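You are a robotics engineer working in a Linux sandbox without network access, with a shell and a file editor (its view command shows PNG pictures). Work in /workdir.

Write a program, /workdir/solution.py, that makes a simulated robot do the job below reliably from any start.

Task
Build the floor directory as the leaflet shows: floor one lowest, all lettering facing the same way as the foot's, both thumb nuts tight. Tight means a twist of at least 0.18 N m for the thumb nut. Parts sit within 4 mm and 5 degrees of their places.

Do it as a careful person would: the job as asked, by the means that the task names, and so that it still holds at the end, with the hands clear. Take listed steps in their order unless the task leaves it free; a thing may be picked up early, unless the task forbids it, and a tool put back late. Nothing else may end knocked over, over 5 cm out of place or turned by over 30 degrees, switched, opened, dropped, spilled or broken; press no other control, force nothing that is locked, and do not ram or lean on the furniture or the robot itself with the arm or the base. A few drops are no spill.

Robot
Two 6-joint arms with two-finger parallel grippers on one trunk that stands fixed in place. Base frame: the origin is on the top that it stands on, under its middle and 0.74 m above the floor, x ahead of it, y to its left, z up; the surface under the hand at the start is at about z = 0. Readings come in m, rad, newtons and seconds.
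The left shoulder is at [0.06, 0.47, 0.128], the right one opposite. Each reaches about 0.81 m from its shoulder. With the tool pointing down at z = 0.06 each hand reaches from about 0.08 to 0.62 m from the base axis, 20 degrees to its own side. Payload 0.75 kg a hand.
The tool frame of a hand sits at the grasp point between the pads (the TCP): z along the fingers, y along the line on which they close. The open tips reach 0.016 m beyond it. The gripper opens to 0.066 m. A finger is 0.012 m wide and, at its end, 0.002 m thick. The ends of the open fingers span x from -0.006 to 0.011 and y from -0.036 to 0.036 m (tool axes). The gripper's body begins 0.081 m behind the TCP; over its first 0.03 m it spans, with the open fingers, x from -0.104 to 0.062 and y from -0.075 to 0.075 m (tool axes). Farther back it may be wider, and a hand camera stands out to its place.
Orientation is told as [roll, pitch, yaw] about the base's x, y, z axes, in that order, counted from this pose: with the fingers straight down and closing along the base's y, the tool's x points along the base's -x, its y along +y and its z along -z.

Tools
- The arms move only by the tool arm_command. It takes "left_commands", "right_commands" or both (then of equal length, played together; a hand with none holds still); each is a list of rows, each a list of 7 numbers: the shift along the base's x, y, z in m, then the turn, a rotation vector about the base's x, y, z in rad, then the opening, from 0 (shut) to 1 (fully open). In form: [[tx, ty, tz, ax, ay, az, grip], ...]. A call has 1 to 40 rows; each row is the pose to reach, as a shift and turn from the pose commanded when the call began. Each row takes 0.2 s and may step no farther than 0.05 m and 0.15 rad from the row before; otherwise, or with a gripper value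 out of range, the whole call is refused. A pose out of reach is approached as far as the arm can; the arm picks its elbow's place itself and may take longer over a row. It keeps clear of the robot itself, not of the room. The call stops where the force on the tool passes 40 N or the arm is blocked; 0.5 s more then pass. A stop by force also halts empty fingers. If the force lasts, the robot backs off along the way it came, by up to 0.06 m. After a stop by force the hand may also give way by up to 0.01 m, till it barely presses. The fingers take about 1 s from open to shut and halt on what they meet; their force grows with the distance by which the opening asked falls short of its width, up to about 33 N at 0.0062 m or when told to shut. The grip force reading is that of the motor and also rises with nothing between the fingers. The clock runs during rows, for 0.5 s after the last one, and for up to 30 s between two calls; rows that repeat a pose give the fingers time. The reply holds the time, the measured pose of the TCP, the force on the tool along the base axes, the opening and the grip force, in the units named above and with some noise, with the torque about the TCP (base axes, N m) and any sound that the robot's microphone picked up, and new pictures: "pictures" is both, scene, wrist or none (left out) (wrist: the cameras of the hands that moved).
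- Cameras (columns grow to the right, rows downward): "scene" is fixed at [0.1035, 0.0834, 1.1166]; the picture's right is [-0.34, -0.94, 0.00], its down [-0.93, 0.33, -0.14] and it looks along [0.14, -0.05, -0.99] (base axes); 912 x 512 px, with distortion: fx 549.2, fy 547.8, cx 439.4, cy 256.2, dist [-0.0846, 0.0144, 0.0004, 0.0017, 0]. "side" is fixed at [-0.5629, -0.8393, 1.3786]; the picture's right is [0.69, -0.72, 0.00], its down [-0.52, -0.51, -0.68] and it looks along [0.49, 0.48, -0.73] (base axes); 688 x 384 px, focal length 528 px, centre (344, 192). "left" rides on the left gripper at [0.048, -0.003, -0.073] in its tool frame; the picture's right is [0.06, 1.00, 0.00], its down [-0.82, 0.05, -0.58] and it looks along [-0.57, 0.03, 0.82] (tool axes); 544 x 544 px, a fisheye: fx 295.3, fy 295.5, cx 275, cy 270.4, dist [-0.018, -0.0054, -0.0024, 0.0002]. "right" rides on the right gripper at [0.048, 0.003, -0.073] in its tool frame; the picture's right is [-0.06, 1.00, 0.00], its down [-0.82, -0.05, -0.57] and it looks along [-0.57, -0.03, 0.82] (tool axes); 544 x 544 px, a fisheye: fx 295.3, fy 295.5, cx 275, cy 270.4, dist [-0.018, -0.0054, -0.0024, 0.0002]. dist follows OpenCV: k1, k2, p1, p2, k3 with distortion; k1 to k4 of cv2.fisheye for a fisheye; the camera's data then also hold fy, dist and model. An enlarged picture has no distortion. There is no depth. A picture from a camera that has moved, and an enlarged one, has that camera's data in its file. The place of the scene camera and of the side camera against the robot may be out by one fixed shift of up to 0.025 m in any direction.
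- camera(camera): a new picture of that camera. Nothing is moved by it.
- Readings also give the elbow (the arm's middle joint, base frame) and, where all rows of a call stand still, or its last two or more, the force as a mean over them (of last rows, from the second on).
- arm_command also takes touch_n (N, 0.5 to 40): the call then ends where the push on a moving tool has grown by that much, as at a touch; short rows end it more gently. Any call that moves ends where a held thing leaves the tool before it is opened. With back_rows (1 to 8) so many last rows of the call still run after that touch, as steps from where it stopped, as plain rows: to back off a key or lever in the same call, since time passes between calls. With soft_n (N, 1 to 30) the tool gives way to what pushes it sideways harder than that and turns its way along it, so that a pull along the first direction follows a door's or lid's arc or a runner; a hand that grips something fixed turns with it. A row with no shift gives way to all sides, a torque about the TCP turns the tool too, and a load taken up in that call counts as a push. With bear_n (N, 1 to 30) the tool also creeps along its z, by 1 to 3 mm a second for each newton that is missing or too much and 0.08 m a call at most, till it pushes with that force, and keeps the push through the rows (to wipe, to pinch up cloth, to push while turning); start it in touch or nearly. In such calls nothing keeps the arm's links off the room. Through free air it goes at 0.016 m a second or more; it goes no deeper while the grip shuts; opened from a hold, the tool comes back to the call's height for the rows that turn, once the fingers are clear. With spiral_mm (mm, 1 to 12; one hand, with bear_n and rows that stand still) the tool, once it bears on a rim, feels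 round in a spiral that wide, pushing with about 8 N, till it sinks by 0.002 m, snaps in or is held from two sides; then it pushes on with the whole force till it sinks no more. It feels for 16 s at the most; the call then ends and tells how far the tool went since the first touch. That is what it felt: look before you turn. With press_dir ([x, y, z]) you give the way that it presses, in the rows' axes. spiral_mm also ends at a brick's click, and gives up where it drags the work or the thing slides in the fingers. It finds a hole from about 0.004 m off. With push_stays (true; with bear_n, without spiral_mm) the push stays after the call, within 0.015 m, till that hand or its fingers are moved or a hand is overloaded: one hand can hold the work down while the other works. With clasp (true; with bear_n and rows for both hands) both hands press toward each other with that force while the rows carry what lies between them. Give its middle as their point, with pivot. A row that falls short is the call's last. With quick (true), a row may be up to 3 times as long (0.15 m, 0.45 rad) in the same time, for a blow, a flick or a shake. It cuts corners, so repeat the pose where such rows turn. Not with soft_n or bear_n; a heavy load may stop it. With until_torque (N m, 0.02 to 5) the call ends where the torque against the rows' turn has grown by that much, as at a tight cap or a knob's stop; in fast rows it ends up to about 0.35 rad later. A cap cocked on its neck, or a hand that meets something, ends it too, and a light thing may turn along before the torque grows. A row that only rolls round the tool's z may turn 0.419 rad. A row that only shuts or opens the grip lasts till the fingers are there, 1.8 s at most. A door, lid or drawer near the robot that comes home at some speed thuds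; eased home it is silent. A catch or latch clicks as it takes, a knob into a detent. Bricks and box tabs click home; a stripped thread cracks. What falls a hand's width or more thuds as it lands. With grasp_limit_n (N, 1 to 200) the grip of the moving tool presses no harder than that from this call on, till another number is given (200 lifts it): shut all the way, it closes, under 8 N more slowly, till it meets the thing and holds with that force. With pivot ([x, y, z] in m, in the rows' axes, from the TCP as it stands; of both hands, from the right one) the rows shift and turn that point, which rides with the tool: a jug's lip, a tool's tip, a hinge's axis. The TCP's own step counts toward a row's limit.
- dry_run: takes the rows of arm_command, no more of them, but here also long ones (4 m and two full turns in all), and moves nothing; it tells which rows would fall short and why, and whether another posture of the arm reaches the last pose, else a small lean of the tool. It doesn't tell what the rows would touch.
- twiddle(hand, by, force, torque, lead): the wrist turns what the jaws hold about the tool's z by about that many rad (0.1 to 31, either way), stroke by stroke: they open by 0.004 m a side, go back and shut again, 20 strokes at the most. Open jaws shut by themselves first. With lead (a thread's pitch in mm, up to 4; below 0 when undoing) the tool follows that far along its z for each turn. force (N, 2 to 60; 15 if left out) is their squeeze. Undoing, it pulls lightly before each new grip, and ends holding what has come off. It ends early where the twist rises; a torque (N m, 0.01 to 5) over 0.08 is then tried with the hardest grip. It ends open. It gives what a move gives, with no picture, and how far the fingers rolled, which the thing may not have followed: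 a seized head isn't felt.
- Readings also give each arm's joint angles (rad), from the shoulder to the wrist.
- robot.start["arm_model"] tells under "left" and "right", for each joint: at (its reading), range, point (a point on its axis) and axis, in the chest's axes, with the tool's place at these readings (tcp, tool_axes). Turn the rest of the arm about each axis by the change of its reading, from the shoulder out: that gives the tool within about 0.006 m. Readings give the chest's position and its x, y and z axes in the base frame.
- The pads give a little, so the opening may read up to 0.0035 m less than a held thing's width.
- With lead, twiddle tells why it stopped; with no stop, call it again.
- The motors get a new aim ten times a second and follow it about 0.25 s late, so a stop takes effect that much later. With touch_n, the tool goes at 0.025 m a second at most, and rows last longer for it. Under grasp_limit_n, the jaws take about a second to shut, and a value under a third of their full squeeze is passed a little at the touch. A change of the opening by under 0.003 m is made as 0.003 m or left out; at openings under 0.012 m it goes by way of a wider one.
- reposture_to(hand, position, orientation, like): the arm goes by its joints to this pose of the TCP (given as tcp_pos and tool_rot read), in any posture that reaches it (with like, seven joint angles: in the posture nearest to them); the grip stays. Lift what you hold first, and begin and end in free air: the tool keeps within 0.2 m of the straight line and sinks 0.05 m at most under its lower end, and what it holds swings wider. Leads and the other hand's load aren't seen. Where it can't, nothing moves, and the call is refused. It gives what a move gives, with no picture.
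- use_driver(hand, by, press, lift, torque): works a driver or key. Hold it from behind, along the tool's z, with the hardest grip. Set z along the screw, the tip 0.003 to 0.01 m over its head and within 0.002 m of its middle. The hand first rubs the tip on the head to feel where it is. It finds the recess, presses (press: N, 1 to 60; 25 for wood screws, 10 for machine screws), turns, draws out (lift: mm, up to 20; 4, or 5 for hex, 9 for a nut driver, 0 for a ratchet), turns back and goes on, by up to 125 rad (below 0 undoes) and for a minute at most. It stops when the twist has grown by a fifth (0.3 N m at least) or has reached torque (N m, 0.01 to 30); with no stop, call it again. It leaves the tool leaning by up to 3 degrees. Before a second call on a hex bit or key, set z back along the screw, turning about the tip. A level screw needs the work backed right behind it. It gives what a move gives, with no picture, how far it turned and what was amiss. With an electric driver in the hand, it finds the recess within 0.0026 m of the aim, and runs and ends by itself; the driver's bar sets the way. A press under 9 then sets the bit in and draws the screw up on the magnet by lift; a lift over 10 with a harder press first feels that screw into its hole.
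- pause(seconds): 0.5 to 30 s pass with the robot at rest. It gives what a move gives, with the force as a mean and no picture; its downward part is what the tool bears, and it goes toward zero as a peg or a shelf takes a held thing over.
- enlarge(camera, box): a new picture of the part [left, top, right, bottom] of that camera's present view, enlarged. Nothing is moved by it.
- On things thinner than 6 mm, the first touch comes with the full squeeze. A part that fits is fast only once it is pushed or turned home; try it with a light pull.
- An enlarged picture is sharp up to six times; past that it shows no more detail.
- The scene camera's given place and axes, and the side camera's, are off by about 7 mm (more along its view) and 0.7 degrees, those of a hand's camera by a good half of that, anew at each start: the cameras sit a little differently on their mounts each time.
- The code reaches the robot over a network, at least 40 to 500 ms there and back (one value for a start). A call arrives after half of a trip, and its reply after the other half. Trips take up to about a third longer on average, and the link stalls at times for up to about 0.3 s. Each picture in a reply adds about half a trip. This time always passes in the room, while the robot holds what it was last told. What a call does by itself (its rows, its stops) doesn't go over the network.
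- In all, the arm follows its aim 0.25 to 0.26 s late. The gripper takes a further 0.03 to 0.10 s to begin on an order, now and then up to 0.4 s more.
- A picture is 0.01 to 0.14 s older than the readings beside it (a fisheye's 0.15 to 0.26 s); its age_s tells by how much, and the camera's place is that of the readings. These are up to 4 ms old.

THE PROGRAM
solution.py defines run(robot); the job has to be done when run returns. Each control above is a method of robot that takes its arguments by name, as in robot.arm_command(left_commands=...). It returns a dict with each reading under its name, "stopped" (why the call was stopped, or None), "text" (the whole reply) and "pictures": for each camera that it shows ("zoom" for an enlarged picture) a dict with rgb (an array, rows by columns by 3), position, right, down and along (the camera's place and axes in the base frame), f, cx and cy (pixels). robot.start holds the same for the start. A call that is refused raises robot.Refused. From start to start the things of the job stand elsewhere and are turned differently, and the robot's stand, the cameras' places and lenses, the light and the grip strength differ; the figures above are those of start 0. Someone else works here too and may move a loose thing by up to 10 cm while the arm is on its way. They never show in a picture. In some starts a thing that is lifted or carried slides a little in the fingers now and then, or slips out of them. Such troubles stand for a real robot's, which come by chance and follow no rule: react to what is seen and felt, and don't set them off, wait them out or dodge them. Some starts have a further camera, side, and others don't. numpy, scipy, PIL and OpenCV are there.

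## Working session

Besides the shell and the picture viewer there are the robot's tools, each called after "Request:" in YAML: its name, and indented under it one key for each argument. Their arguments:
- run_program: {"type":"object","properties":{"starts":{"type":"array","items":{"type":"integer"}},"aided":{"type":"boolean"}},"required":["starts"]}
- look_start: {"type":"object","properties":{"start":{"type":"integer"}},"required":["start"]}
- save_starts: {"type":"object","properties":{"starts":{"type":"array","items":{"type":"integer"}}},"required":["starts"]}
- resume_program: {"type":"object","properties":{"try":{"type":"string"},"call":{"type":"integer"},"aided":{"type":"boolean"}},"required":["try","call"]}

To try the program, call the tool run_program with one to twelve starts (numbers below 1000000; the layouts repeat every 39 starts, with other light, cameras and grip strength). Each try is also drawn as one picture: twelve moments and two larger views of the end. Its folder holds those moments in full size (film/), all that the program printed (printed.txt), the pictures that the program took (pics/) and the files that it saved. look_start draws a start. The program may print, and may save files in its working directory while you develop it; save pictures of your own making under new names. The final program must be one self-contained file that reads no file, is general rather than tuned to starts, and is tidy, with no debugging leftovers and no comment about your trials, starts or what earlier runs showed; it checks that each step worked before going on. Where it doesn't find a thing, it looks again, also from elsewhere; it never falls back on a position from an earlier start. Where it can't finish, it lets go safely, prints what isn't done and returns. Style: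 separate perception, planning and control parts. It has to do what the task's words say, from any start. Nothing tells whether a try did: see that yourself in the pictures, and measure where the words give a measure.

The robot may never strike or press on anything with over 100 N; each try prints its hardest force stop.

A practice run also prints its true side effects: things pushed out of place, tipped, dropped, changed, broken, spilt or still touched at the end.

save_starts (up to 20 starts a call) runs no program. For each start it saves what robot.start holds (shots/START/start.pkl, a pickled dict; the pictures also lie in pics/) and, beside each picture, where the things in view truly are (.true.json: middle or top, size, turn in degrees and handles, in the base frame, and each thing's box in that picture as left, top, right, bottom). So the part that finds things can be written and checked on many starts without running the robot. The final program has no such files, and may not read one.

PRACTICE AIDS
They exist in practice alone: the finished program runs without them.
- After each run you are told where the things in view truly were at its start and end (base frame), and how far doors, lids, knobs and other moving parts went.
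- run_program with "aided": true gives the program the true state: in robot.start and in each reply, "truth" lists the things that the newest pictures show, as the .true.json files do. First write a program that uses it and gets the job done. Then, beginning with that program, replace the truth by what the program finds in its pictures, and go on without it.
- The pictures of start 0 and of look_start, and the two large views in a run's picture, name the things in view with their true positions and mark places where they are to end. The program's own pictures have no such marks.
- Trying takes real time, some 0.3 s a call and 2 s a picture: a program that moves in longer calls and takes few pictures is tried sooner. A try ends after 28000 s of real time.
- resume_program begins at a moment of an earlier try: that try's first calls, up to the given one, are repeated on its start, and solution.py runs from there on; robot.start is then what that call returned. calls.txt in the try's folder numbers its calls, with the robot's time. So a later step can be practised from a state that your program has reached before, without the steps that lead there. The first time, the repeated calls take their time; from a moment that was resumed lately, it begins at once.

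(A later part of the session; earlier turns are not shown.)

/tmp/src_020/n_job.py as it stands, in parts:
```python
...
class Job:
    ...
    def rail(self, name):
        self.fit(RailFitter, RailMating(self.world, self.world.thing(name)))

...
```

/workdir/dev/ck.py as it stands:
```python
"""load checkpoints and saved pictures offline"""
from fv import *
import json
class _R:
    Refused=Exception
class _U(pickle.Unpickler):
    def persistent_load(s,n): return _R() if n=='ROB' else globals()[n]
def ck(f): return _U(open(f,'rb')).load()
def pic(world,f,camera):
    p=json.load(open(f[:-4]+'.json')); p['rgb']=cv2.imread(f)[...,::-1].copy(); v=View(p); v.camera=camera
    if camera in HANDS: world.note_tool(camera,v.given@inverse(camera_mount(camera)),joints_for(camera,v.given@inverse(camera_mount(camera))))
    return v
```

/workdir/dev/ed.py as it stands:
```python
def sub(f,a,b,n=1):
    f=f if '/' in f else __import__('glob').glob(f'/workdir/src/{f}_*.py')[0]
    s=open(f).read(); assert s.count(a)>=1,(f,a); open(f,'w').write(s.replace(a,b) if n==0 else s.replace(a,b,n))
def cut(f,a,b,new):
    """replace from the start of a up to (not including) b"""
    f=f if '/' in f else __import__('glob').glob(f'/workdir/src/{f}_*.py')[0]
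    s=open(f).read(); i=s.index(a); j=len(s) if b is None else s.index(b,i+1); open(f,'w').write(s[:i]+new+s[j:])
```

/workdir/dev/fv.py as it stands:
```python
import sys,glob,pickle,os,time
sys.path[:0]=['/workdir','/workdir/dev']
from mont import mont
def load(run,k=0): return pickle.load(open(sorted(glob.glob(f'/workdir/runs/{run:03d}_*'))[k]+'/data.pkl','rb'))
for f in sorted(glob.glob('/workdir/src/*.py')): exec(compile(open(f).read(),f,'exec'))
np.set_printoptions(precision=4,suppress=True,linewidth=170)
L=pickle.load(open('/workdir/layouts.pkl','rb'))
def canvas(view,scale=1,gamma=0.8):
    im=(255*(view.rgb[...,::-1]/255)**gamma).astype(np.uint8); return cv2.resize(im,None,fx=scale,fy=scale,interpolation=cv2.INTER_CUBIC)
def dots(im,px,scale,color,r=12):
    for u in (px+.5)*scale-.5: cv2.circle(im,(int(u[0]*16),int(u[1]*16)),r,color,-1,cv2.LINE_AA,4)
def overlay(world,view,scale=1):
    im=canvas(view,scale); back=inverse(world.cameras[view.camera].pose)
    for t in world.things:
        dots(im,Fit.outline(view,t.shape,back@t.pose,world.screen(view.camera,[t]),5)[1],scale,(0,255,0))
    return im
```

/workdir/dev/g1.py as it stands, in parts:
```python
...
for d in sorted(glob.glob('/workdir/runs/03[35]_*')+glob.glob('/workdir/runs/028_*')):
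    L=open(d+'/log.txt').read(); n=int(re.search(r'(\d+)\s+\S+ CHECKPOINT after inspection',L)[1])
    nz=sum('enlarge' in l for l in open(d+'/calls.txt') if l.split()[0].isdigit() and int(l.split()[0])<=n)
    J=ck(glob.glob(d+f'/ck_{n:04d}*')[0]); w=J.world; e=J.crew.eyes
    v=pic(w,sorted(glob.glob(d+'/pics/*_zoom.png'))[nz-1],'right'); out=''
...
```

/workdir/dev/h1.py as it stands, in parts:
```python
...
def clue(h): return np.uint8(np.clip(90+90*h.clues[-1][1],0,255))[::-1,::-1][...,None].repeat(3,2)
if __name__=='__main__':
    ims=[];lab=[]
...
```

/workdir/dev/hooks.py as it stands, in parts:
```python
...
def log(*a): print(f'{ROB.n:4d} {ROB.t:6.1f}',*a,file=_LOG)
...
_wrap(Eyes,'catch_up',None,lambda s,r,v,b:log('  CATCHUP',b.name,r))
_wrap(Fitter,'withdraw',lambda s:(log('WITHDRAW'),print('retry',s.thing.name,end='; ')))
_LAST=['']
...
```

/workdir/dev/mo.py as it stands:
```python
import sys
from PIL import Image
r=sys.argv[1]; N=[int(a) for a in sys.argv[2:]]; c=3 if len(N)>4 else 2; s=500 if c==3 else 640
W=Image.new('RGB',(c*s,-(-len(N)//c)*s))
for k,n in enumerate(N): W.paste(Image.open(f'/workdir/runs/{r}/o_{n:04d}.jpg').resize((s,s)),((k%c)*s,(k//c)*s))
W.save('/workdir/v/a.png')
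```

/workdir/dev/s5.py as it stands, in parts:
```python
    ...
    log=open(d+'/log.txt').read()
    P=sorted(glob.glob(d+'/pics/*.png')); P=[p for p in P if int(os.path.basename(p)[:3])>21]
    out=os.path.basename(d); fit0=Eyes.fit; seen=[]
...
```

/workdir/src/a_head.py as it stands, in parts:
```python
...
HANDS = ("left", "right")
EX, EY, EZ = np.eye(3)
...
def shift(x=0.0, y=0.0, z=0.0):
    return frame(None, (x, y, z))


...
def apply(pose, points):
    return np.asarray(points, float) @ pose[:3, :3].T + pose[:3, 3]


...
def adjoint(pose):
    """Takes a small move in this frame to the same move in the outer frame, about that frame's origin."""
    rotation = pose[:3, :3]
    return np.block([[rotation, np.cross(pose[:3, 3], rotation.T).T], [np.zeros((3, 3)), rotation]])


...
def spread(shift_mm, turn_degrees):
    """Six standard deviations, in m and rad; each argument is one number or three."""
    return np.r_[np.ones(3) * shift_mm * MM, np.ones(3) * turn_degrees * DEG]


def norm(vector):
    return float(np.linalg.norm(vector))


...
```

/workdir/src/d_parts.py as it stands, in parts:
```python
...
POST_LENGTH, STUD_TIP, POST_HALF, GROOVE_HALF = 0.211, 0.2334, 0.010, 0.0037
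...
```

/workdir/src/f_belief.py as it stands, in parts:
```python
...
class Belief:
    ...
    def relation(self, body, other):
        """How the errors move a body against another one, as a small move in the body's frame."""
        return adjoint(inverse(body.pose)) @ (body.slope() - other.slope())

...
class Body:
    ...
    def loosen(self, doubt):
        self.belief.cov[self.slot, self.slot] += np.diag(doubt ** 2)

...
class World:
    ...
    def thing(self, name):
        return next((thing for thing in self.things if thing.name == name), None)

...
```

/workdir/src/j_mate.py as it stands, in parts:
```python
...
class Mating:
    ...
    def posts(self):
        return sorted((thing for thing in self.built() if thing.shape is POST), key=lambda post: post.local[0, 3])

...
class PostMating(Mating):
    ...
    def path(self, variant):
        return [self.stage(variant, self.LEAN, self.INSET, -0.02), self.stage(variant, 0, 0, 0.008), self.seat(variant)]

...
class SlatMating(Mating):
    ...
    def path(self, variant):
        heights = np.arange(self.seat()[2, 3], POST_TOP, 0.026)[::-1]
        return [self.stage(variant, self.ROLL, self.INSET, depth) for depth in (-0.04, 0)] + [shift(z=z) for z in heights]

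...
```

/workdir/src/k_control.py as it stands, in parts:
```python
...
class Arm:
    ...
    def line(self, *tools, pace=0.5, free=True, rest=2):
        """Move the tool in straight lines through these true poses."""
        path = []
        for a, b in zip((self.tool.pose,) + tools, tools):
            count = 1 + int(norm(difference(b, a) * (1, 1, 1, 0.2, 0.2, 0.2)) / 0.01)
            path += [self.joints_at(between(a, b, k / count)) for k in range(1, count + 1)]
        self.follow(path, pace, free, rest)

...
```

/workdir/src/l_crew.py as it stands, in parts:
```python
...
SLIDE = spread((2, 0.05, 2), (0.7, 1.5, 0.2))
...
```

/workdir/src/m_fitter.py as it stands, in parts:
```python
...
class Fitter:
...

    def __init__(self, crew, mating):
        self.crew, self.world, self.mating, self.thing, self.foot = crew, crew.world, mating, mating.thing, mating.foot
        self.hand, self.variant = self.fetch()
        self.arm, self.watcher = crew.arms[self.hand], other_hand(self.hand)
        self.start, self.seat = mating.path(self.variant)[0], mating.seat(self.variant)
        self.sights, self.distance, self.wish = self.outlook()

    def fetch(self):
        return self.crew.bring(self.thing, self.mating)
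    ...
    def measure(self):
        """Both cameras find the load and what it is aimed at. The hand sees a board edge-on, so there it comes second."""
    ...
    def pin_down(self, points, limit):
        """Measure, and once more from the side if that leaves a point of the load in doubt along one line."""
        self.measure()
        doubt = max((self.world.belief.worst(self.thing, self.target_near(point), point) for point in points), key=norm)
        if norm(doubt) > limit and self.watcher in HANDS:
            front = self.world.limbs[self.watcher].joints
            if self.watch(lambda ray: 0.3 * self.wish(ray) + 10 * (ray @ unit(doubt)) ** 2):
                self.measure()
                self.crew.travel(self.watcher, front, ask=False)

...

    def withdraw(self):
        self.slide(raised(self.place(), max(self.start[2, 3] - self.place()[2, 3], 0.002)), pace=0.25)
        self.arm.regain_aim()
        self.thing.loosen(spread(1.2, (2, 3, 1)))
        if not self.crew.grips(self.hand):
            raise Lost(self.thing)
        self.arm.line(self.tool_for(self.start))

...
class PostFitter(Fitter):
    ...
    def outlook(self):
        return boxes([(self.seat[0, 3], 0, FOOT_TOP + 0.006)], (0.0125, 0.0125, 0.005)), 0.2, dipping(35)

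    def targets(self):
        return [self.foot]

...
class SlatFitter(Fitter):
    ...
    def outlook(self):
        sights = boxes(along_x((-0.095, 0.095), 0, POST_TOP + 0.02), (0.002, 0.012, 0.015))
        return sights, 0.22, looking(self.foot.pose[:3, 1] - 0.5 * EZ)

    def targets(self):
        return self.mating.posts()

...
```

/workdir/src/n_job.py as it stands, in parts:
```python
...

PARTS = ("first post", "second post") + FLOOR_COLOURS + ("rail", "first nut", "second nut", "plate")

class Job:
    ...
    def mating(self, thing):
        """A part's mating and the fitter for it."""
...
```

View /workdir/v/a.png

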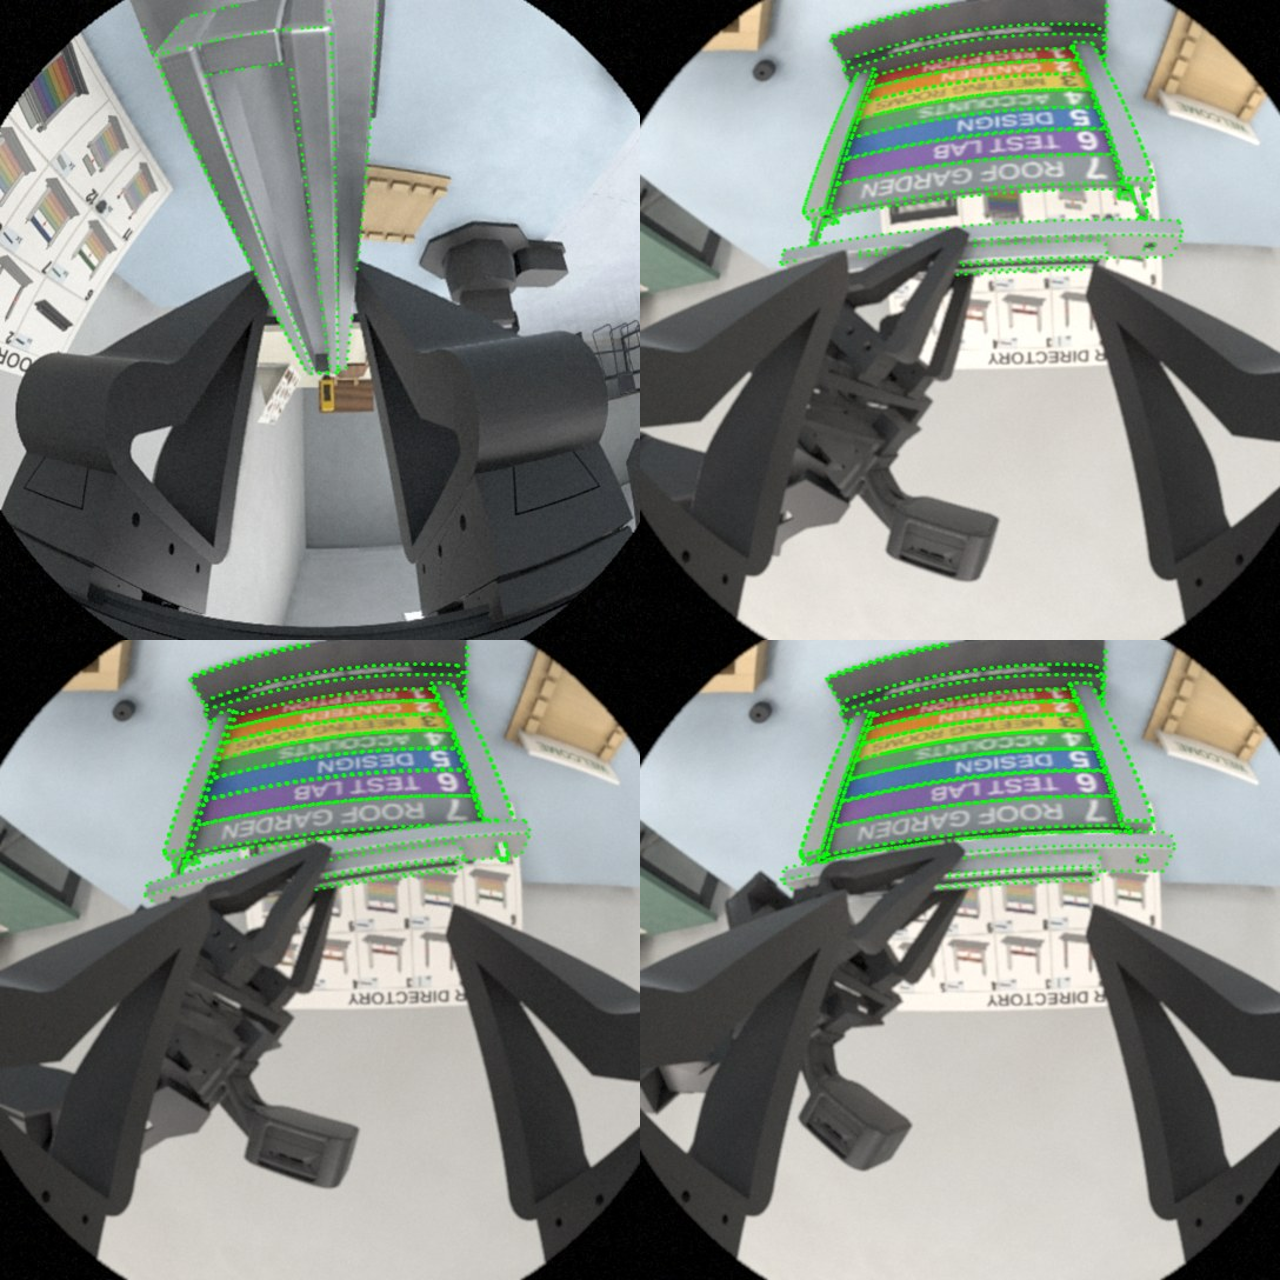

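```bash
cd /workdir && ls runs/036_start209/ck_* | awk -F'ck_' '{printf "%s ",$2}'; echo; grep -n "loosen" src/*.py | cut -c1-150; cat > dev/r1.py <<'EOF'
from ck import *
import re
def pics_after(d,n,k):
    """pictures of the calls after call n: (call, file)"""
    C=[l.split() for l in open(d+'/calls.txt') if l.split()[0].isdigit()]
    P=sorted(glob.glob(d+'/pics/*.png')); cam=[int(c[0]) for c in C if c[3] in('camera','enlarge')]
    P=P[len(P)-len(cam):]
    return [(c,p) for c,p in zip(cam,P) if c>n][:k]
if __name__=='__main__':
  for d in sorted(glob.glob('/workdir/runs/03[56]_*')):
    L=open(d+'/log.txt').read(); m=re.search(r'STEP rail.*?(\d+)\s+\S+ CHECKPOINT brought',L,re.S)
    if not m: continue
    n=int(m[1]); J=ck(glob.glob(d+f'/ck_{n:04d}*')[0]); w=J.world; out=''
    for name in ('first post','second post'):
        p=w.thing(name); S=adjoint(shift(z=-POST_LENGTH))[:3]@w.belief.relation(p,w.thing('foot'))
        out+=f' {(apply(p.local,POST_LENGTH*EZ)[:2]*1e3).round(1)} sd {(np.sqrt(np.diag(S@w.belief.cov@S.T))[:2]*1e3).round(2)}'
    print(d[-12:],out,len(re.findall('WITHDRAW',L[L.index('STEP rail'):L.index('STEP first nut')])))
EOF
cd dev; python3 r1.py
```

```text
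0016_17.9.pkl 0025_48.2.pkl 0040_80.7.pkl 0049_96.3.pkl 0074_129.5.pkl 0083_141.5.pkl 0113_192.3.pkl 0122_205.2.pkl 0149_251.6.pkl 0158_264.8.pkl 0186_305.8.pkl 0195_318.7.pkl 0221_356.8.pkl 0230_370.2.pkl 0255_405.2.pkl 0264_418.6.pkl 0295_461.6.pkl 0305_475.8.pkl 0329_508.0.pkl 0338_521.2.pkl 0366_558.7.pkl 0375_573.7.pkl 0468_694.7.pkl 0484_725.6.pkl 0563_817.3.pkl 0588_860.3.pkl 0721_1031.1.pkl 0730_1044.3.pkl 0871_1250.9.pkl 0880_1265.9.pkl 0901_1299.3.pkl 0909_1326.4.pkl 
src/f_belief.py:22:    def loosen_together(self, bodies, move):
src/f_belief.py:93:    def loosen(self, doubt):
src/f_belief.py:288:        body.loosen(slack)
src/l_crew.py:144:        thing.loosen(SLIDE)
src/l_crew.py:151:        thing.loosen(SLIDE)
src/l_crew.py:276:        part.loosen(Eyes.SLIPPED)
src/l_crew.py:306:        part.loosen(Eyes.SLACK.get(part.parent.shape, spread((1, 1, 2), 0.5)))
src/m_fitter.py:24:            self.thing.loosen(SLIDE)
src/m_fitter.py:98:        self.thing.loosen(spread(1.2, (2, 3, 1)))
src/m_fitter.py:109:        self.thing.loosen(spread(1.2, (2, 3, 1)))
src/m_fitter.py:266:        self.foot.loosen(spread((1, 1, 0), (0, 0, 0.3)))
src/m_fitter.py:267:        self.thing.loosen(spread((0.5, 0.5, 0.1), 0.2))
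src/n_job.py:148:        foot.loosen(spread((1.5, 1.5, 0), (0, 0, 0.4)))
src/n_job.py:149:        self.world.belief.loosen_together(parts, adjoint(foot.pose @ shift(z=0.02)) @ spread(0, (0.7, 0, 0)))
035_start197  [110.4  -0.1] sd [0.38 0.31] [-109.3    0.8] sd [0.3  0.26] 0
035_start199  [109.2   0.5] sd [0.3 0.3] [-108.9    0.4] sd [0.47 0.35] 0
035_start200  [108.2  -0.4] sd [0.3  0.33] [-109.7    1. ] sd [0.53 0.46] 0
035_start201  [108.7  -0.8] sd [0.35 0.36] [-108.    -1.2] sd [0.28 0.32] 0
035_start202  [109.8   2.2] sd [0.33 0.36] [-108.7    1.1] sd [0.39 0.43] 0
035_start204  [108.8   1.3] sd [0.3  0.33] [-108.3    0.4] sd [0.3  0.35] 0
035_start205  [108.1   0.7] sd [0.31 0.31] [-109.2    0.7] sd [0.36 0.38] 1
036_start203  [108.8   0.3] sd [0.32 0.33] [-109.9    0.7] sd [0.55 0.43] 0
036_start206  [108.9   0.7] sd [0.31 0.33] [-108.5    1. ] sd [0.48 0.47] 0
036_start207  [109.3   0.4] sd [0.37 0.31] [-109.5    0.1] sd [0.71 0.42] 1
036_start208  [109.   1.] sd [0.33 0.34] [-109.3    0.8] sd [0.48 0.39] 0
036_start209  [109.1   2.4] sd [0.33 0.35] [-108.9    1. ] sd [0.56 0.45] 8
036_start211  [108.6   0.6] sd [0.37 0.31] [-108.7    0.5] sd [0.31 0.29] 0
036_start212  [108.4   0.5] sd [0.31 0.34] [-108.9    0.9] sd [0.48 0.47] 0
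036_start213  [109.4  -0.2] sd [0.35 0.33] [-108.1   -0.5] sd [0.28 0.32] 0
```

```bash
cd /workdir && cat > /tmp/e.py <<'EOF'
import sys; sys.path.insert(0,'dev')
from ed import *
sub('m','''    def __init__(self, crew, mating):
        self.crew, self.world, self.mating''','''    JOGGED = spread(0, (0.3, 0.3, 0.3))

    def __init__(self, crew, mating):
        self.crew, self.world, self.mating''')
sub('m','''        self.sights, self.distance, self.wish = self.outlook()
''','''        self.sights, self.distance, self.wish = self.outlook()
        self.missed = False
''')
sub('m','''            self.thing.loosen(SLIDE)
            self.measure()
''','''            self.thing.loosen(SLIDE)
            for post in set(self.mating.posts()) & set(self.targets()):
                post.loosen(self.JOGGED)
            self.measure()
''')
sub('m','''        """Measure, and once more from the side if that leaves a point of the load in doubt along one line."""''','''        """Measure; and once more from the side after a miss, or if a point of the load is left in doubt along one line."""''')
sub('m','''        if norm(doubt) > limit and self.watcher in HANDS:''','''        if (self.missed or norm(doubt) > limit) and self.watcher in HANDS:''')
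sub('m','''    def withdraw(self):
''','''    def withdraw(self):
        self.missed = True
''')
EOF
python3 /tmp/e.py; for r in 208 213; do echo == $r; grep -v " fit " runs/036_start$r/log.txt | sed -n '/STEP rail/,/BROUGHT/p' | cut -c1-190 | grep -v "CHECKPOINT\|clues\|CATCHUP" | head -70; done
```

```text
== 208
 386  652.4 STEP rail
 386  652.4 TROUBLE the rail is not where it should be ['_run_module_as_main', '_run_code', '<module>', 'run', 'work', 'persist', 'fit']
 386  652.4 RECOVER ['rail']
 391  662.3  travel left [339.4 559.9 322.8] err [ 0.6  0.1 -2.8]
 392  667.1  travel right [ 339.9 -560.4  321.6] err [ 0.1  0.4 -1.6]
 394  667.1  LOSE rail [ 559.7   85.5 -500. ]
 395  672.7  travel left [481.9 227.2 223.3] err [ 0.4 -1.9  2.8]
 396  672.7   AXIS (array([555.4, -56.7,  13.1]), [0.0, 1.0, 0.03], [1.68])
 397  678.9  travel right [ 466.2 -148.6  203.5] err [ 0.  -1.4 -0.1]
 400  682.9  travel right [ 557.  -139.4  145.2] err [1.3 0.  3. ]
 402  682.9   AXIS (array([557.4, -58.2,   9.7]), [0.01, 1.0, -0.0], [3.08])
 402  682.9  TRACKED False rail [555.4 -56.7  13.1] up [0.03, 0.0, 1.0] yaw 90 []
 402  682.9  LOSE rail [ 559.7   85.5 -500. ]
 403  689.8  travel right [449.3 -29.5 221.2] err [-0.5 -0.   4.9]
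 404  689.8   AXIS (array([558. , -38.1,   8.2]), [-0.02, -1.0, 0.01], [3.65])
 405  694.2  travel right [ 468.2 -132.   198.2] err [0.7 0.7 0.3]
 408  699.0  travel right [ 301.8 -187.5  144.1] err [ 0.9 -1.4 -2.6]
 410  699.0   AXIS (array([560.1, -38.6,   3.7]), [-0.01, -1.0, -0.02], [4.45])
 410  699.0  TRACKED False rail [558.  -38.1   8.2] up [0.01, 0.0, 1.0] yaw -91 []
 410  699.0  LOSE rail [ 559.7   85.5 -500. ]
 411  705.4  travel left [461.4 156.  224.7] err [ 0.  -0.9  1.4]
 412  705.4   AXIS (array([560.8, -18.5,   3.1]), [0.02, 1.0, 0.01], [4.96])
 413  712.0  travel right [ 471.6 -110.8  194.8] err [ 0.1 -0.9 -1.4]
 416  716.6  travel right [ 305.4 -168.6  137.8] err [ 0.1 -0.7 -1.4]
 418  716.6   AXIS (array([561. , -18.6,   3. ]), [0.01, 1.0, 0.01], [5.84])
 418  716.6  TRACKED False rail [560.8 -18.5   3.1] up [0.01, 0.0, 1.0] yaw 89 []
 418  716.6  LOSE rail [ 559.7   85.5 -500. ]
 419  723.5  travel left [435.  309.1 260. ] err [-0.7  0.7 -0.2]
 420  723.5   AXIS (array([560.8, -76.4,   2.1]), [-0.01, -1.0, -0.01], [6.44])
 421  729.8  travel right [477.8 -79.2 135.4] err [ 0.4 -0.1  1.8]
 424  734.8  travel right [ 563.6 -205.8  192. ] err [0.1 0.5 0.4]
 426  734.8   AXIS (array([560.7, -76.7,   2.3]), [-0.01, -1.0, -0.01], [7.79])
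 426  734.8  TRACKED True rail [564.7 -60.1  13.9] up [0.02, 0.12, -0.99] yaw -92 []
 426  734.8 RECOVERED
 426  734.8  DRAG ('right', [0.3, 0.3, -0.91], array([-50.,   0.,   0.]))
 427  742.5  travel right [541.3 -83.1  91.6] err [-1.9  3.   2.5]
 433  752.9 TROUBLE the rail is not where it should be ['persist', 'fit', 'fetch', 'bring', 'drag']
 433  752.9 RECOVER ['rail']
 437  757.5  LOSE rail [516.1 -60.   24.3]
 438  760.8  travel left [340.2 559.4 320.9] err [-0.2  0.6 -0.9]
 439  766.0  travel right [ 337.9 -559.7  320.6] err [ 2.1 -0.3 -0.6]
 441  766.0  LOSE rail [ 516.1  -60.  -500. ]
 442  772.2  travel right [ 471.8 -107.3  195.5] err [ 0.2 -1.  -1.1]
 443  772.2   AXIS (array([559.3, -57.1,  10.7]), [-0.0, 1.0, 0.0], [1.01])
 444  776.2  travel right [ 470.2 -150.8  198.8] err [0.1 0.5 2.3]
 447  780.9  travel right [ 382.8 -162.9  111.6] err [-0.7  0.1 -0.4]
 449  780.9   AXIS (array([559.5, -59. ,  10.1]), [-0.01, -1.0, -0.0], [1.41])
 449  780.9  TRACKED False rail [559.3 -57.1  10.7] up [0.0, 0.0, 1.0] yaw 90 []
 449  780.9  LOSE rail [ 516.1  -60.  -500. ]
 450  788.9  travel left [438.9  79.6 225.1] err [-0.2  0.2  1. ]
 451  788.9   AXIS (array([555.6, -40.4,  17.4]), [-0.01, -1.0, -0.01], [1.68])
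 452  794.8  travel right [475.1 -62.1 153.2] err [ 1.4 -2.5 -0.6]
 455  799.3  travel right [ 559.  -215.   162.8] err [-0.5  1.   5.1]
 457  799.3   AXIS (array([562.3, -39.4,   5.1]), [0.0, -1.0, -0.02], [2.31])
 457  799.3  TRACKED True rail [570.9 -35.1  14.3] up [-0.01, 0.3, -0.95] yaw -91 []
 457  799.3 RECOVERED
 457  799.3  DRAG ('right', [0.3, 0.3, -0.91], array([-56.6, -56.6,   0. ]))
 458  807.0  travel right [544.1 -54.9  95.2] err [ 1.5 -0.2  1.3]
 463  816.8 TROUBLE the rail is not where it should be ['persist', 'fit', 'fetch', 'bring', 'drag']
 463  816.8 RECOVER ['rail']
 467  821.5  LOSE rail [517.4 -91.8  23.9]
 468  826.2  travel left [339.8 560.  320.8] err [ 0.2  0.  -0.8]
 469  831.3  travel right [ 339.3 -559.8  324.5] err [ 0.7 -0.2 -4.5]
 471  831.3  LOSE rail [ 517.4  -91.8 -500. ]
 472  837.3  travel right [ 451.3 -161.3  259.7] err [ 0.4 -0.2  0.1]
 473  837.3   AXIS (array([ 254.6, -395.2,   17.2]), [0.91, -0.4, -0.06], [0.78])
 474  843.8  travel right [ 182.7 -417.2  237.1] err [-0.3 -0.3 -2.7]
 477  850.6  travel right [ 263.6 -349.8  171.2] err [-0.1 -1.1 -2. ]
 479  850.6   AXIS (array([ 255.9, -398.9,   10. ]), [-0.92, 0.39, -0.0], [2.85])
 479  850.6  TRACKED True rail [ 255.8 -399.    12.2] up [-0.02, -0.01, 1.0] yaw 157 []
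== 213
 455  911.9 STEP rail
 455  911.9  DRAG ('right', [0.06, 0.06, -1.0], array([-19.1,  46.2,   0. ]))
 456  917.8  travel right [ 446.5 -226.9   92.8] err [1.3 0.6 3. ]
 462  929.7 TROUBLE the rail is not where it should be ['persist', 'fit', 'fetch', 'bring', 'drag']
 462  929.7 RECOVER ['rail']
 467  936.1  LOSE rail [ 430.7 -178.1   -0. ]
 468  942.5  travel left [339.5 560.5 321.5] err [ 0.5 -0.5 -1.5]
 469  946.8  travel right [ 339.9 -561.4  320.9] err [ 0.1  1.4 -0.9]
 471  946.8  LOSE rail [ 430.7 -178.1 -500. ]
 472  954.0  travel right [ 411.2 -272.6  256.7] err [-2.5  1.3  3. ]
 473  954.0   AXIS (array([ 460.7, -491.3,   18.7]), [-1.0, 0.07, 0.07], [0.88])
 474  960.4  travel right [ 396.8 -532.4  236.1] err [-0.   0.8 -0.2]
 477  966.1  travel right [ 366.2 -401.4  208.4] err [ 1.2 -0.8  0.6]
 479  966.1   AXIS (array([ 464.4, -500.6,   12. ]), [-1.0, 0.06, 0.03], [2.72])
 479  966.1  TRACKED True rail [ 463.7 -498.6   11.7] up [0.01, -0.07, 1.0] yaw 177 []
 479  966.1 RECOVERED
 479  966.1 CLOSE_ON right rail pad[0. 0. 7.] z[0.34, 0.0, -0.94] x[0.9, -0.0, 0.3]
 480  974.5  travel right [ 492.1 -504.4   72.3] err [-0.2  0.2  2.5]
 486  983.1  held pad[0.4 0.  6.4] z[0.34, 0.0, -0.94] x[0.9, 0.0, 0.3] gap 25.3
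 488  985.4 BROUGHT ('right', 3.141592653589793)
```

```bash
cd /workdir && sed -n 1,100p src/i_grasp.py; sed -n 1,120p src/h_room.py
```

```text
# ======================================================================================================
# Planning: grasps and changes of grasp
# ======================================================================================================

PAD = np.array([0.0035, 0.0, 0.012])
Grasp = collections.namedtuple("Grasp", "pose width cost")


def pinches(points, closing, approach, tilts, width, pad=PAD, cost=0.0):
    """Grasps at points of a thing that close along one of its axes, and come along another or tilted from it."""
    grasps = []
    for point, side, tilt in itertools.product(points, (1, -1), tilts):
        y, z = side * closing, turn(tilt * DEG * side * closing) @ approach
        rotation = np.c_[np.cross(y, z), y, z]
        grasps.append(Grasp(frame(rotation, point - rotation @ pad), width, cost + (tilt / 45) ** 2))
    return grasps


def board_grasps(half, height):
    places = np.array([-1, -0.6, -0.2, -0.1, 0, 0.1, 0.2, 0.6, 1]) * (half - 0.018)
    tilts = (-42, -30, -20, -12, 0, 12, 20, 30, 42)
    grasps = pinches(along_x(places, 0, height - 0.012), EY, -EZ, tilts, THICKNESS)
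    for side in (-1, 1):
        grasps += pinches(along_x(places[::4], -side * 0.0023, height / 2), EZ, side * EY, (-20, 0, 20), height, cost=2)
    return grasps + pinches(along_x(places[::4], 0, 0.012), EY, EZ, (-30, 0, 30), THICKNESS, cost=2)


def post_grasps():
    grasps, tilts = [], (-80, -60, -45, -30, -15, 0, 15, 30, 45, 60, 80)
    for closing, across, cost in ((EY, EX, 0), (EX, EY, 0.5)):
        grasps += pinches([(POST_LENGTH - 0.015) * EZ], closing, -EZ, tilts, 2 * POST_HALF, cost=cost)
        for side in (-1, 1):
            grasps += pinches([0.06 * EZ, 0.11 * EZ], closing, side * across, (-25, 0, 25), 2 * POST_HALF, cost=2)
    return grasps


def rail_grasps():
    places = np.array([-0.09, -0.06, -0.03, 0, 0.03, 0.06, 0.09])
    grasps = pinches(along_x(places, 0, 0.007), EY, -EZ, (-35, -20, 0, 20, 35), 0.026)
    grasps += pinches(along_x(places[::3], 0, 0.003), EY, EZ, (-25, 0, 25), 0.026, cost=2)
    for side in (-1, 1):
        grasps += pinches(along_x(places[1::2], 0, 0.01), EZ, side * EY, (-25, 0, 25), RAIL_HEIGHT, cost=2)
    return grasps


def nut_grasps():
    grasps, pad = [], np.array([0, 0, 0.012])
    for bearing in np.arange(0, np.pi, np.pi / 6):
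        closing = rot_z(bearing) @ EY
        grasps += pinches([0.011 * EZ], closing, -EZ, (-15, -10, -5, 0, 5, 10, 15), 2 * NUT_RADIUS, pad)
        grasps += pinches([0.011 * EZ], closing, -EZ, (-45, -30, 30, 45), 2 * NUT_RADIUS)
        grasps += pinches([0.012 * EZ], closing, -EZ, (-90, -68, 68, 90), 2 * NUT_RADIUS, cost=1)
        grasps += pinches([0.0105 * EZ], closing, EZ, (-65, -40, -20, 0, 20, 40, 65), 2 * NUT_RADIUS, cost=2)
    return grasps


GRASPS = {SLAT: board_grasps(SLAT_HALF, SLAT_HEIGHT), PLATE: board_grasps(PLATE_HALF, PLATE_HEIGHT),
          POST: post_grasps(), RAIL: rail_grasps(), NUT: nut_grasps()}


def open_gap(width):
    """The opening with which the fingers go round a thing of this width."""
    return min(width + (0.012 if width < 0.01 else 0.018), OPENING)


def backed(tool, distance):
    return tool @ shift(z=-distance)


def crowding(grasps, others):
    """For each pair of grasps on one thing, the hardship of two hands holding it so; infinite where they clash."""
    these, those = (np.array([moved_balls(g.pose, hand_balls(open_gap(g.width))) for g in group]) for group in (grasps, others))
    gaps = np.array([(np.linalg.norm(those[:, :, None, :3] - balls[:, :3], axis=-1) - those[..., 3:] - balls[:, 3]).min((1, 2))
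                     for balls in these])
    return np.where(gaps > 0.003, 2 + (0.06 / np.maximum(gaps, 0.003)) ** 1.5, np.inf)


@functools.lru_cache(maxsize=None)
def crowding_table(shape):
    return crowding(GRASPS[shape], GRASPS[shape])


def droop(shape, grasp):
    """The hardship of carrying a thing by a point far from its middle."""
    return (norm((apply(grasp.pose, PAD) - middle_of(shape))[:2]) / 0.1) ** 2


HOVER, LIFT = 0.06, 0.045


def picking_room(world, thing, hand, width):
    near = world.riders(thing.parent if thing.parent in world.things else thing)
    return Room(world, hand, open_gap(width), touching=near, alone=True)


def picking_cost(room, pose, grasp):
    tool = pose @ grasp.pose
    if tool[2, 2] > -0.15 or apply(tool, TIP)[2] < 0.0005:
        return np.inf
    return room.cost([tool, backed(tool, HOVER), raised(tool, LIFT)], 0.003)
# ======================================================================================================
# Planning: room for the arms
# ======================================================================================================

class Trouble(Exception):
    """A step did not work out."""


class NoWay(Trouble):
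    """An arm can't get to where it should."""


class Lost(Trouble):
    """A thing is not where it was believed to be."""

    def __init__(self, thing):
        super().__init__(f"the {thing.name} is not where it should be")
        self.thing = thing


POSTURE_LOW = np.array([-2.6, -1.6, 0.42, -2.9, 0.22, -2.95])
POSTURE_HIGH = np.array([2.6, 1.1, 2.95, 2.9, 2.1, 2.95])
FIXTURES = [(shift(0, 0, 0.6), np.array([0.045, 0.045, 0.6])), (shift(0.8, 0, 0.5), np.array([0.05, 1, 0.5])),
            (shift(-0.3, 0, 0.5), np.array([0.05, 1, 0.5])), (shift(0, 0.9, 0.5), np.array([1, 0.05, 0.5])),
            (shift(0, -0.9, 0.5), np.array([1, 0.05, 0.5]))]
PLINTHS = [(shift(0.03, 0.47 * side, 0.04), np.array([0.1, 0.075, 0.04])) for side in (-1, 1)]
# The robot refuses poses in which these balls of a hand (tool's frame) meet those of its arm's root (from the shoulder).
GUARDED_HAND = MM * np.array([(0, 33, -7, 135), (0, -33, -7, 135), (-11, 0, -112, 199)])
GUARDED_ROOT = MM * np.array([(13, 0, -99, 0), (0, 0, 0, -63)])


def other_hand(hand):
    return HANDS[hand == "left"]


def posture(hand, tool):
    """Joint angles for a pose of the tool, away from the limits and singularities; else None."""
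    q = joints_for(hand, tool)
    return q if q is not None and (q > POSTURE_LOW).all() and (q < POSTURE_HIGH).all() else None


def strain(q):
    """How near a posture is to full stretch, a straight wrist or a joint's limit."""
    limits = np.minimum(q - POSTURE_LOW, POSTURE_HIGH - q).min()
    return (0.45 / (q[2] - 0.197)) ** 4 + (0.35 / q[4]) ** 2 + 0.05 / (limits + 0.05) + 0.1 * q[3] ** 2


def bulk_balls(shape):
    """Balls that enclose a long thing, in its own frame."""
    balls = []
    for pose, half in shape.blocks:
        axis = int(half.argmax())
        radius = norm(np.delete(half, axis))
        for along in np.linspace(-1, 1, 1 + int(1.6 * half[axis] / radius)) * max(half[axis] - radius / 2, 0):
            balls.append(np.r_[apply(pose, along * np.eye(3)[axis]), radius])
    return np.array(balls)


def ball_gap(these, those):
    return (np.linalg.norm(these[:, None, :3] - those[:, :3], axis=-1) - these[:, 3:] - those[:, 3]).min()


class Room:
    """What one arm has to keep clear of. The fingers may come near the things in touching, and the table,
    unless touching is None; the things in without are left out; so is the other arm if alone."""

    def __init__(self, world, hand, gap=None, touching=None, without=(), alone=False):
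        self.hand, other, load = hand, other_hand(hand), world.load(hand)
        self.balls = hand_balls(world.limbs[hand].gap if gap is None else gap)
        self.touching = touching is not None
        if load and load not in without and not self.touching:
            self.balls = np.vstack([self.balls, moved_balls(load.local, bulk_balls(load.shape))])
        things = [t for t in world.things if t is not load and t not in without and not (alone and t is world.load(other))]
        blocks = [(t.pose @ pose, half, t in (touching or ())) for t in things for pose, half in t.shape.blocks]
        blocks += [(pose, half, False) for pose, half in FIXTURES + PLINTHS]
        backs = np.array([inverse(pose) for pose, _, _ in blocks])
        self.turns, self.shifts = backs[:, :3, :3].reshape(-1, 3).T, backs[:, :3, 3].ravel()
        self.halves = np.array([half for _, half, _ in blocks]).ravel()
        self.excused = np.zeros((len(self.balls) + 9, len(blocks)))
        self.excused[:FINGERS] = [1 if near else 0.005 * self.touching for _, _, near in blocks]
        self.excused[-3:, -len(PLINTHS):] = 1
        self.root, self.offset = moved_balls(shift(*SHOULDER[hand]), GUARDED_ROOT), world.limbs[hand].offset
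        self.others = None if alone else world.arm_balls(other)

    def apart(self, balls):
        outside = np.maximum(np.abs(balls[:, :3] @ self.turns + self.shifts) - self.halves, 0)
        return np.sqrt((outside ** 2).reshape(len(balls), -1, 3).sum(-1)) - balls[:, 3:]

    def spare(self, shape, pose):
        """The room round a thing that is held at this pose."""
        balls = moved_balls(pose, bulk_balls(shape))
        return min(self.apart(balls).min(), (balls[:, 2] - balls[:, 3]).min())

    def clearance(self, q):
        tool, points, _ = arm_chain(self.hand, q)
        links, hand = link_balls(points), moved_balls(tool, self.balls)
        balls = np.vstack([hand, links[:9]])
        apart = self.apart(balls) + self.excused
        low = balls[FINGERS * self.touching:]
        guarded = moved_balls(tool_at(self.hand, q - self.offset), GUARDED_HAND)
        least = min(apart.min(), (low[:, 2] - low[:, 3]).min(), ball_gap(hand, links[7:]), ball_gap(guarded, self.root))
        return least if self.others is None else min(least, ball_gap(balls, self.others))

    def cost(self, tools, least):
        """The hardship of holding the tool at all these poses; infinite if one is out of reach or too tight."""
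        postures = list(itertools.takewhile(lambda q: q is not None, (posture(self.hand, tool) for tool in tools)))
        if len(postures) < len(tools) or np.abs(np.diff(postures, axis=0)).max(initial=0) > 1.5:
            return np.inf
        tightest = np.inf
        for q in postures:
            tightest = min(tightest, self.clearance(q))
            if tightest < least:
                return np.inf
        return max(strain(q) for q in postures) + (0.012 / (tightest + 0.002)) ** 2


class Route:
    """A way through joint space that keeps a margin, which shrinks near ends that lie in tight places."""

    MARGIN, LEVERS = 0.03, np.array([0.55, 0.55, 0.45, 0.3, 0.3, 0.15])
```

```bash
cd /workdir && for r in 036_start208 036_start213 036_start211 035_start201 035_start200 036_start207; do echo == $r; grep " fit " runs/$r/log.txt | grep " rail " | awk '$1<=80 {printf "%s:%s:%s%s ",$1,$4,($6=="n="?$6$7:$6),($6=="n="?$8:$7)} END{print ""}'; grep -E "LOSE|TRACKED" runs/$r/log.txt | head -3; done; python3 dev/mo.py 036_start208 22 24 25 400 425 428; sed -n 1,134p src/e_search.py | sed -n 30,134p
```

```text
== 036_start208
22:right:n=130m=0.77 24:right:n=96m=0.66 24:right:n=96m=0.66 24:right:n=94m=0.57 25:scene:n=136m=0.74 25:scene:n=136m=0.74 25:scene:n=141m=0.82 53:scene:n=141m=0.74 53:scene:n=141m=0.74 53:scene:n=141m=0.82 
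  42   92.8 CLOSE_ON right first post pad[  0.   0. 196.] z[0.26, 0.0, -0.97] x[-1.0, 0.0, -0.3]
  75  148.0 CLOSE_ON right second post pad[  0.   0. 196.] z[-0.71, 0.0, -0.71] x[0.7, 0.0, -0.7]
  85  161.5  LOSE rail [559.7  85.5   0.1]
== 036_start213
22:right:n=196m=0.76 24:right:n=184m=0.58 24:right:n=184m=0.58 24:right:n=183m=0.60 25:scene:n=179m=0.73 51:scene:n=177m=0.78 
  41  104.3 CLOSE_ON right first post pad[  0.   0. 196.] z[0.0, 0.0, -1.0] x[1.0, -0.0, 0.0]
  75  166.8 CLOSE_ON right second post pad[  0.   0. 196.] z[-0.5, 0.0, -0.87] x[0.9, 0.0, -0.5]
 110  230.2 CLOSE_ON left red pad[-86.   0.  14.] z[0.67, 0.0, -0.74] x[0.7, -0.0, 0.7]
== 036_start211
18:left:n=109m=0.93 20:left:n=0m=0.00 22:right:n=194m=0.84 24:right:n=162m=0.76 25:scene:n=150m=0.91 51:scene:n=150m=0.91 
  41   81.8 CLOSE_ON right first post pad[  0.   0. 196.] z[0.0, 0.0, -1.0] x[1.0, -0.0, 0.0]
  74  129.2 CLOSE_ON right second post pad[  0.   0. 196.] z[-0.5, 0.0, -0.87] x[0.9, 0.0, -0.5]
 110  187.1 CLOSE_ON left red pad[-86.   0.  14.] z[0.67, 0.0, -0.74] x[0.7, -0.0, 0.7]
== 035_start201
18:left:n=113m=0.87 20:left:n=0m=0.00 22:right:n=143m=0.94 24:right:n=84m=0.89 25:scene:n=94m=0.94 43:scene:n=82m=0.93 
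  32   65.7 CLOSE_ON right first post pad[  0.   0. 196.] z[0.0, 0.0, -1.0] x[-1.0, 0.0, 0.0]
  71  125.5 CLOSE_ON right second post pad[  0.   0. 196.] z[-0.5, 0.0, -0.87] x[0.9, 0.0, -0.5]
 108  173.4 CLOSE_ON right red pad[51.6  0.  14. ] z[-0.5, 0.0, -0.87] x[0.9, 0.0, -0.5]
== 035_start200
18:left:n=110m=0.78 20:left:n=0m=0.00 22:right:n=86m=0.88 24:right:n=98m=0.86 25:scene:n=120m=0.90 42:scene:n=117m=0.94 76:scene:n=120m=0.93 
  32   62.5 CLOSE_ON right first post pad[  0.   0. 196.] z[0.0, 0.0, -1.0] x[1.0, -0.0, 0.0]
  66  113.6 CLOSE_ON right second post pad[  0.   0. 196.] z[-0.5, 0.0, -0.87] x[0.9, 0.0, -0.5]
 112  191.7 CLOSE_ON left red pad[ 0.  0. 14.] z[0.21, 0.0, -0.98] x[-1.0, 0.0, -0.2]
== 036_start207
18:left:n=101m=0.91 20:left:n=0m=0.00 22:right:n=203m=0.84 24:right:n=157m=0.76 25:scene:n=129m=0.88 50:scene:n=129m=0.89 
  40   85.2 CLOSE_ON right first post pad[  0.   0. 196.] z[0.0, 0.0, -1.0] x[1.0, -0.0, 0.0]
  77  142.7 CLOSE_ON right second post pad[  0.   0. 196.] z[-0.71, 0.0, -0.71] x[0.7, 0.0, -0.7]
 123  225.3 CLOSE_ON left red pad[-8.6  0.  14. ] z[0.21, 0.0, -0.98] x[-1.0, 0.0, -0.2]
            self.free &= np.linalg.norm(self.grid - centre, axis=-1) > radius

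    def in_sight(self, hidden):
        seen = self.seen(0.0)[::2, ::2]
        shown = self.view.shows(seen) & (np.abs(self.grid[::2, ::2, 0] - 0.33) < 0.4)
        shown[shown] = ~hidden(seen[shown])
        return np.kron(shown, np.ones((2, 2), bool))

    def tinted(self, tint, height):
        """1 where the colour is of this tint, -1 where it is not, 0 where nothing is seen."""
        return np.where(tint(self.view.colours(self.seen(height)) - self.table), 1, -1).astype(np.float32) * self.shown

    def seen(self, height):
        return apply(self.back, np.dstack([self.grid, np.full(self.SIZE, height)]))

    def edges(self, height):
        """Edge strength (0 to 1) times cosine and sine of twice, and of four times, the edge's direction."""
        level = round(height / 0.004)
        if level not in self.levels:
            image = self.view.colours(self.seen(level * 0.004))
            across_y, across_x = cv2.Sobel(image, -1, 1, 0) / 8, cv2.Sobel(image, -1, 0, 1) / 8
            parts = [(across_y ** 2 - across_x ** 2).sum(-1), -2 * (across_x * across_y).sum(-1)]
            twice = (cv2.GaussianBlur(parts[0], (0, 0), 0.9) + 1j * cv2.GaussianBlur(parts[1], (0, 0), 0.9)) * self.shown
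            size = np.abs(twice) + 1e-12
            strength = np.sqrt(size) / (np.sqrt(size) + 0.03)
            maps = [strength * (twice / size) ** n / n for n in (1, 2)]
            self.levels[level] = np.array([part for m in maps for part in (m.real, m.imag)], np.float32)
        return self.levels[level]

    def candidates(self, shape, rest, tint, allowed, count):
        """The likeliest poses, within the mask allowed, of a shape that rests on the table as rest says.
        Its edges show, it has the tint, and the table round it is bare."""
        eye = apply(inverse(rest), (0, 0, 5.0))
        points, directions, _ = shape.edges_from(eye)
        keep = ~shape.hides(eye, points)
        points, directions = apply(rest, points[keep]), directions[keep] @ rest[:3, :3].T
        level = np.flatnonzero((np.abs(directions[:, 2]) < 0.1) & (points[:, 2] < 0.06))
        half = np.abs(points[level, :2]).max(0)
        chosen = level[np.linspace(0, len(level) - 1, 48).astype(int)]
        points, headings = points[chosen], np.arctan2(directions[chosen, 1], directions[chosen, 0])
        rim = np.array([(u, v) for u in np.linspace(-1, 1, 5) for v in np.linspace(-1, 1, 5) if max(abs(u), abs(v)) == 1])
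        regions = [(self.bare, rim * (half + 0.012))]
        if tint:
            regions.append((self.tinted(tint, points[:, 2].mean()), rim * half * np.resize((0.7, 0.5), (16, 1))))
        best, best_yaw = np.zeros(self.SIZE, np.float32), np.zeros(self.SIZE)
        for yaw in np.arange(0, (np.pi if norm(half) > 0.03 else 0.01), 0.007 / norm(half)):
            total, spin = np.zeros(self.SIZE, np.float32), rot_z(yaw)[:2, :2].T
            for point, angle in zip(points, headings + yaw):
                weights = np.float32([np.cos(2 * angle), np.sin(2 * angle), np.cos(4 * angle), np.sin(4 * angle)])
                total += self.fetched(np.tensordot(weights, self.edges(point[2]), 1), point[:2] @ spin)
            for image, spots in regions:
                share = sum(self.fetched(image, spot) for spot in spots @ spin)
                total += np.where(share > 2, share, -100)
            better = total > best
            best[better], best_yaw[better] = total[better], yaw
        best[~allowed] = 0
        poses, floor = [], 0.6 * best.max()
        while len(poses) < count and best.max() > floor:
            cell = np.unravel_index(best.argmax(), self.SIZE)
            poses.append(flat_pose(*self.grid[cell], best_yaw[cell]) @ rest)
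            best[np.linalg.norm(self.grid - self.grid[cell], axis=-1) < 0.012] = 0
        return poses

    def fetched(self, image, offset):
        return np.roll(image, -np.round(offset / self.CELL).astype(int), (0, 1))


def table_colour(view, camera, hidden):
    spots = np.array([(x, y, 0) for x in np.arange(0.05, 0.6, 0.02) for y in np.arange(-0.5, 0.5, 0.02)])
    seen = apply(inverse(camera), spots)
    seen = seen[view.shows(seen) & ~hidden(seen)]
    if not len(seen):
        return np.median(view.logs, (0, 1))
    colours = view.colours(seen)
    bluer = colours[:, 2] - colours[:, 0]
    return np.median(colours[bluer >= np.percentile(bluer, 45)], 0)


class CardSearch:
    """Gathers evidence for the leaflet's pose: along its outline, paper is lighter and warmer than the rest."""

    def __init__(self):
        ranges = np.arange(0.4, 0.8, 0.01), np.arange(-0.3, 0.3, 0.01), np.arange(-120, -59, 3) * DEG
        self.places = np.array(np.meshgrid(*ranges), np.float32).reshape(3, -1).T
        self.votes = np.zeros(len(self.places))

    def add(self, view, camera):
        points, directions, _ = LEAFLET.edges_from(np.zeros(3))
        inward = np.cross(np.cross(EX, unit(CARD_RIDGE + CARD_DEPTH * EY)), directions[20::64])
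        paper = cv2.morphologyEx(view.logs @ np.float32([1.3, 0.4, -0.7]), cv2.MORPH_CLOSE, np.ones((25, 25)))
        paper[view.logs.mean(-1) < np.percentile(view.logs.mean(-1), 80) - 0.8] = np.nan
        x, y, yaw = self.places.T
        for point, way in zip(points[20::64], inward):
            tones = []
            for u, v, z in (point + 0.008 * way, point - 0.008 * way):
                spots = np.c_[x + u * np.cos(yaw) - v * np.sin(yaw), y + u * np.sin(yaw) + v * np.cos(yaw), z + 0 * x]
                seen = apply(inverse(camera), spots).reshape(-1, 21, 3)
                tones.append(np.where(view.shows(seen), view.sample(paper, view.project(seen)), np.nan).ravel())
            self.votes += np.nan_to_num(np.clip((tones[0] - tones[1]) / 0.12, -1, 1) - 0.3)

    def best(self):
        good = self.votes >= self.votes.max() - 1.5
        return flat_pose(*self.places[good].mean(0)) if self.votes.max() > 5 else None

Traceback (most recent call last):
  File "/workdir/dev/mo.py", line 5, in <module>
    for k,n in enumerate(N): W.paste(Image.open(f'/workdir/runs/{r}/o_{n:04d}.jpg').resize((s,s)),((k%c)*s,(k//c)*s))
                                     ~~~~~~~~~~^^^^^^^^^^^^^^^^^^^^^^^^^^^^^^^^^^^^
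FileNotFoundError: [Errno 2] No such file or directory: '/workdir/runs/036_start208/o_0400.jpg'
```

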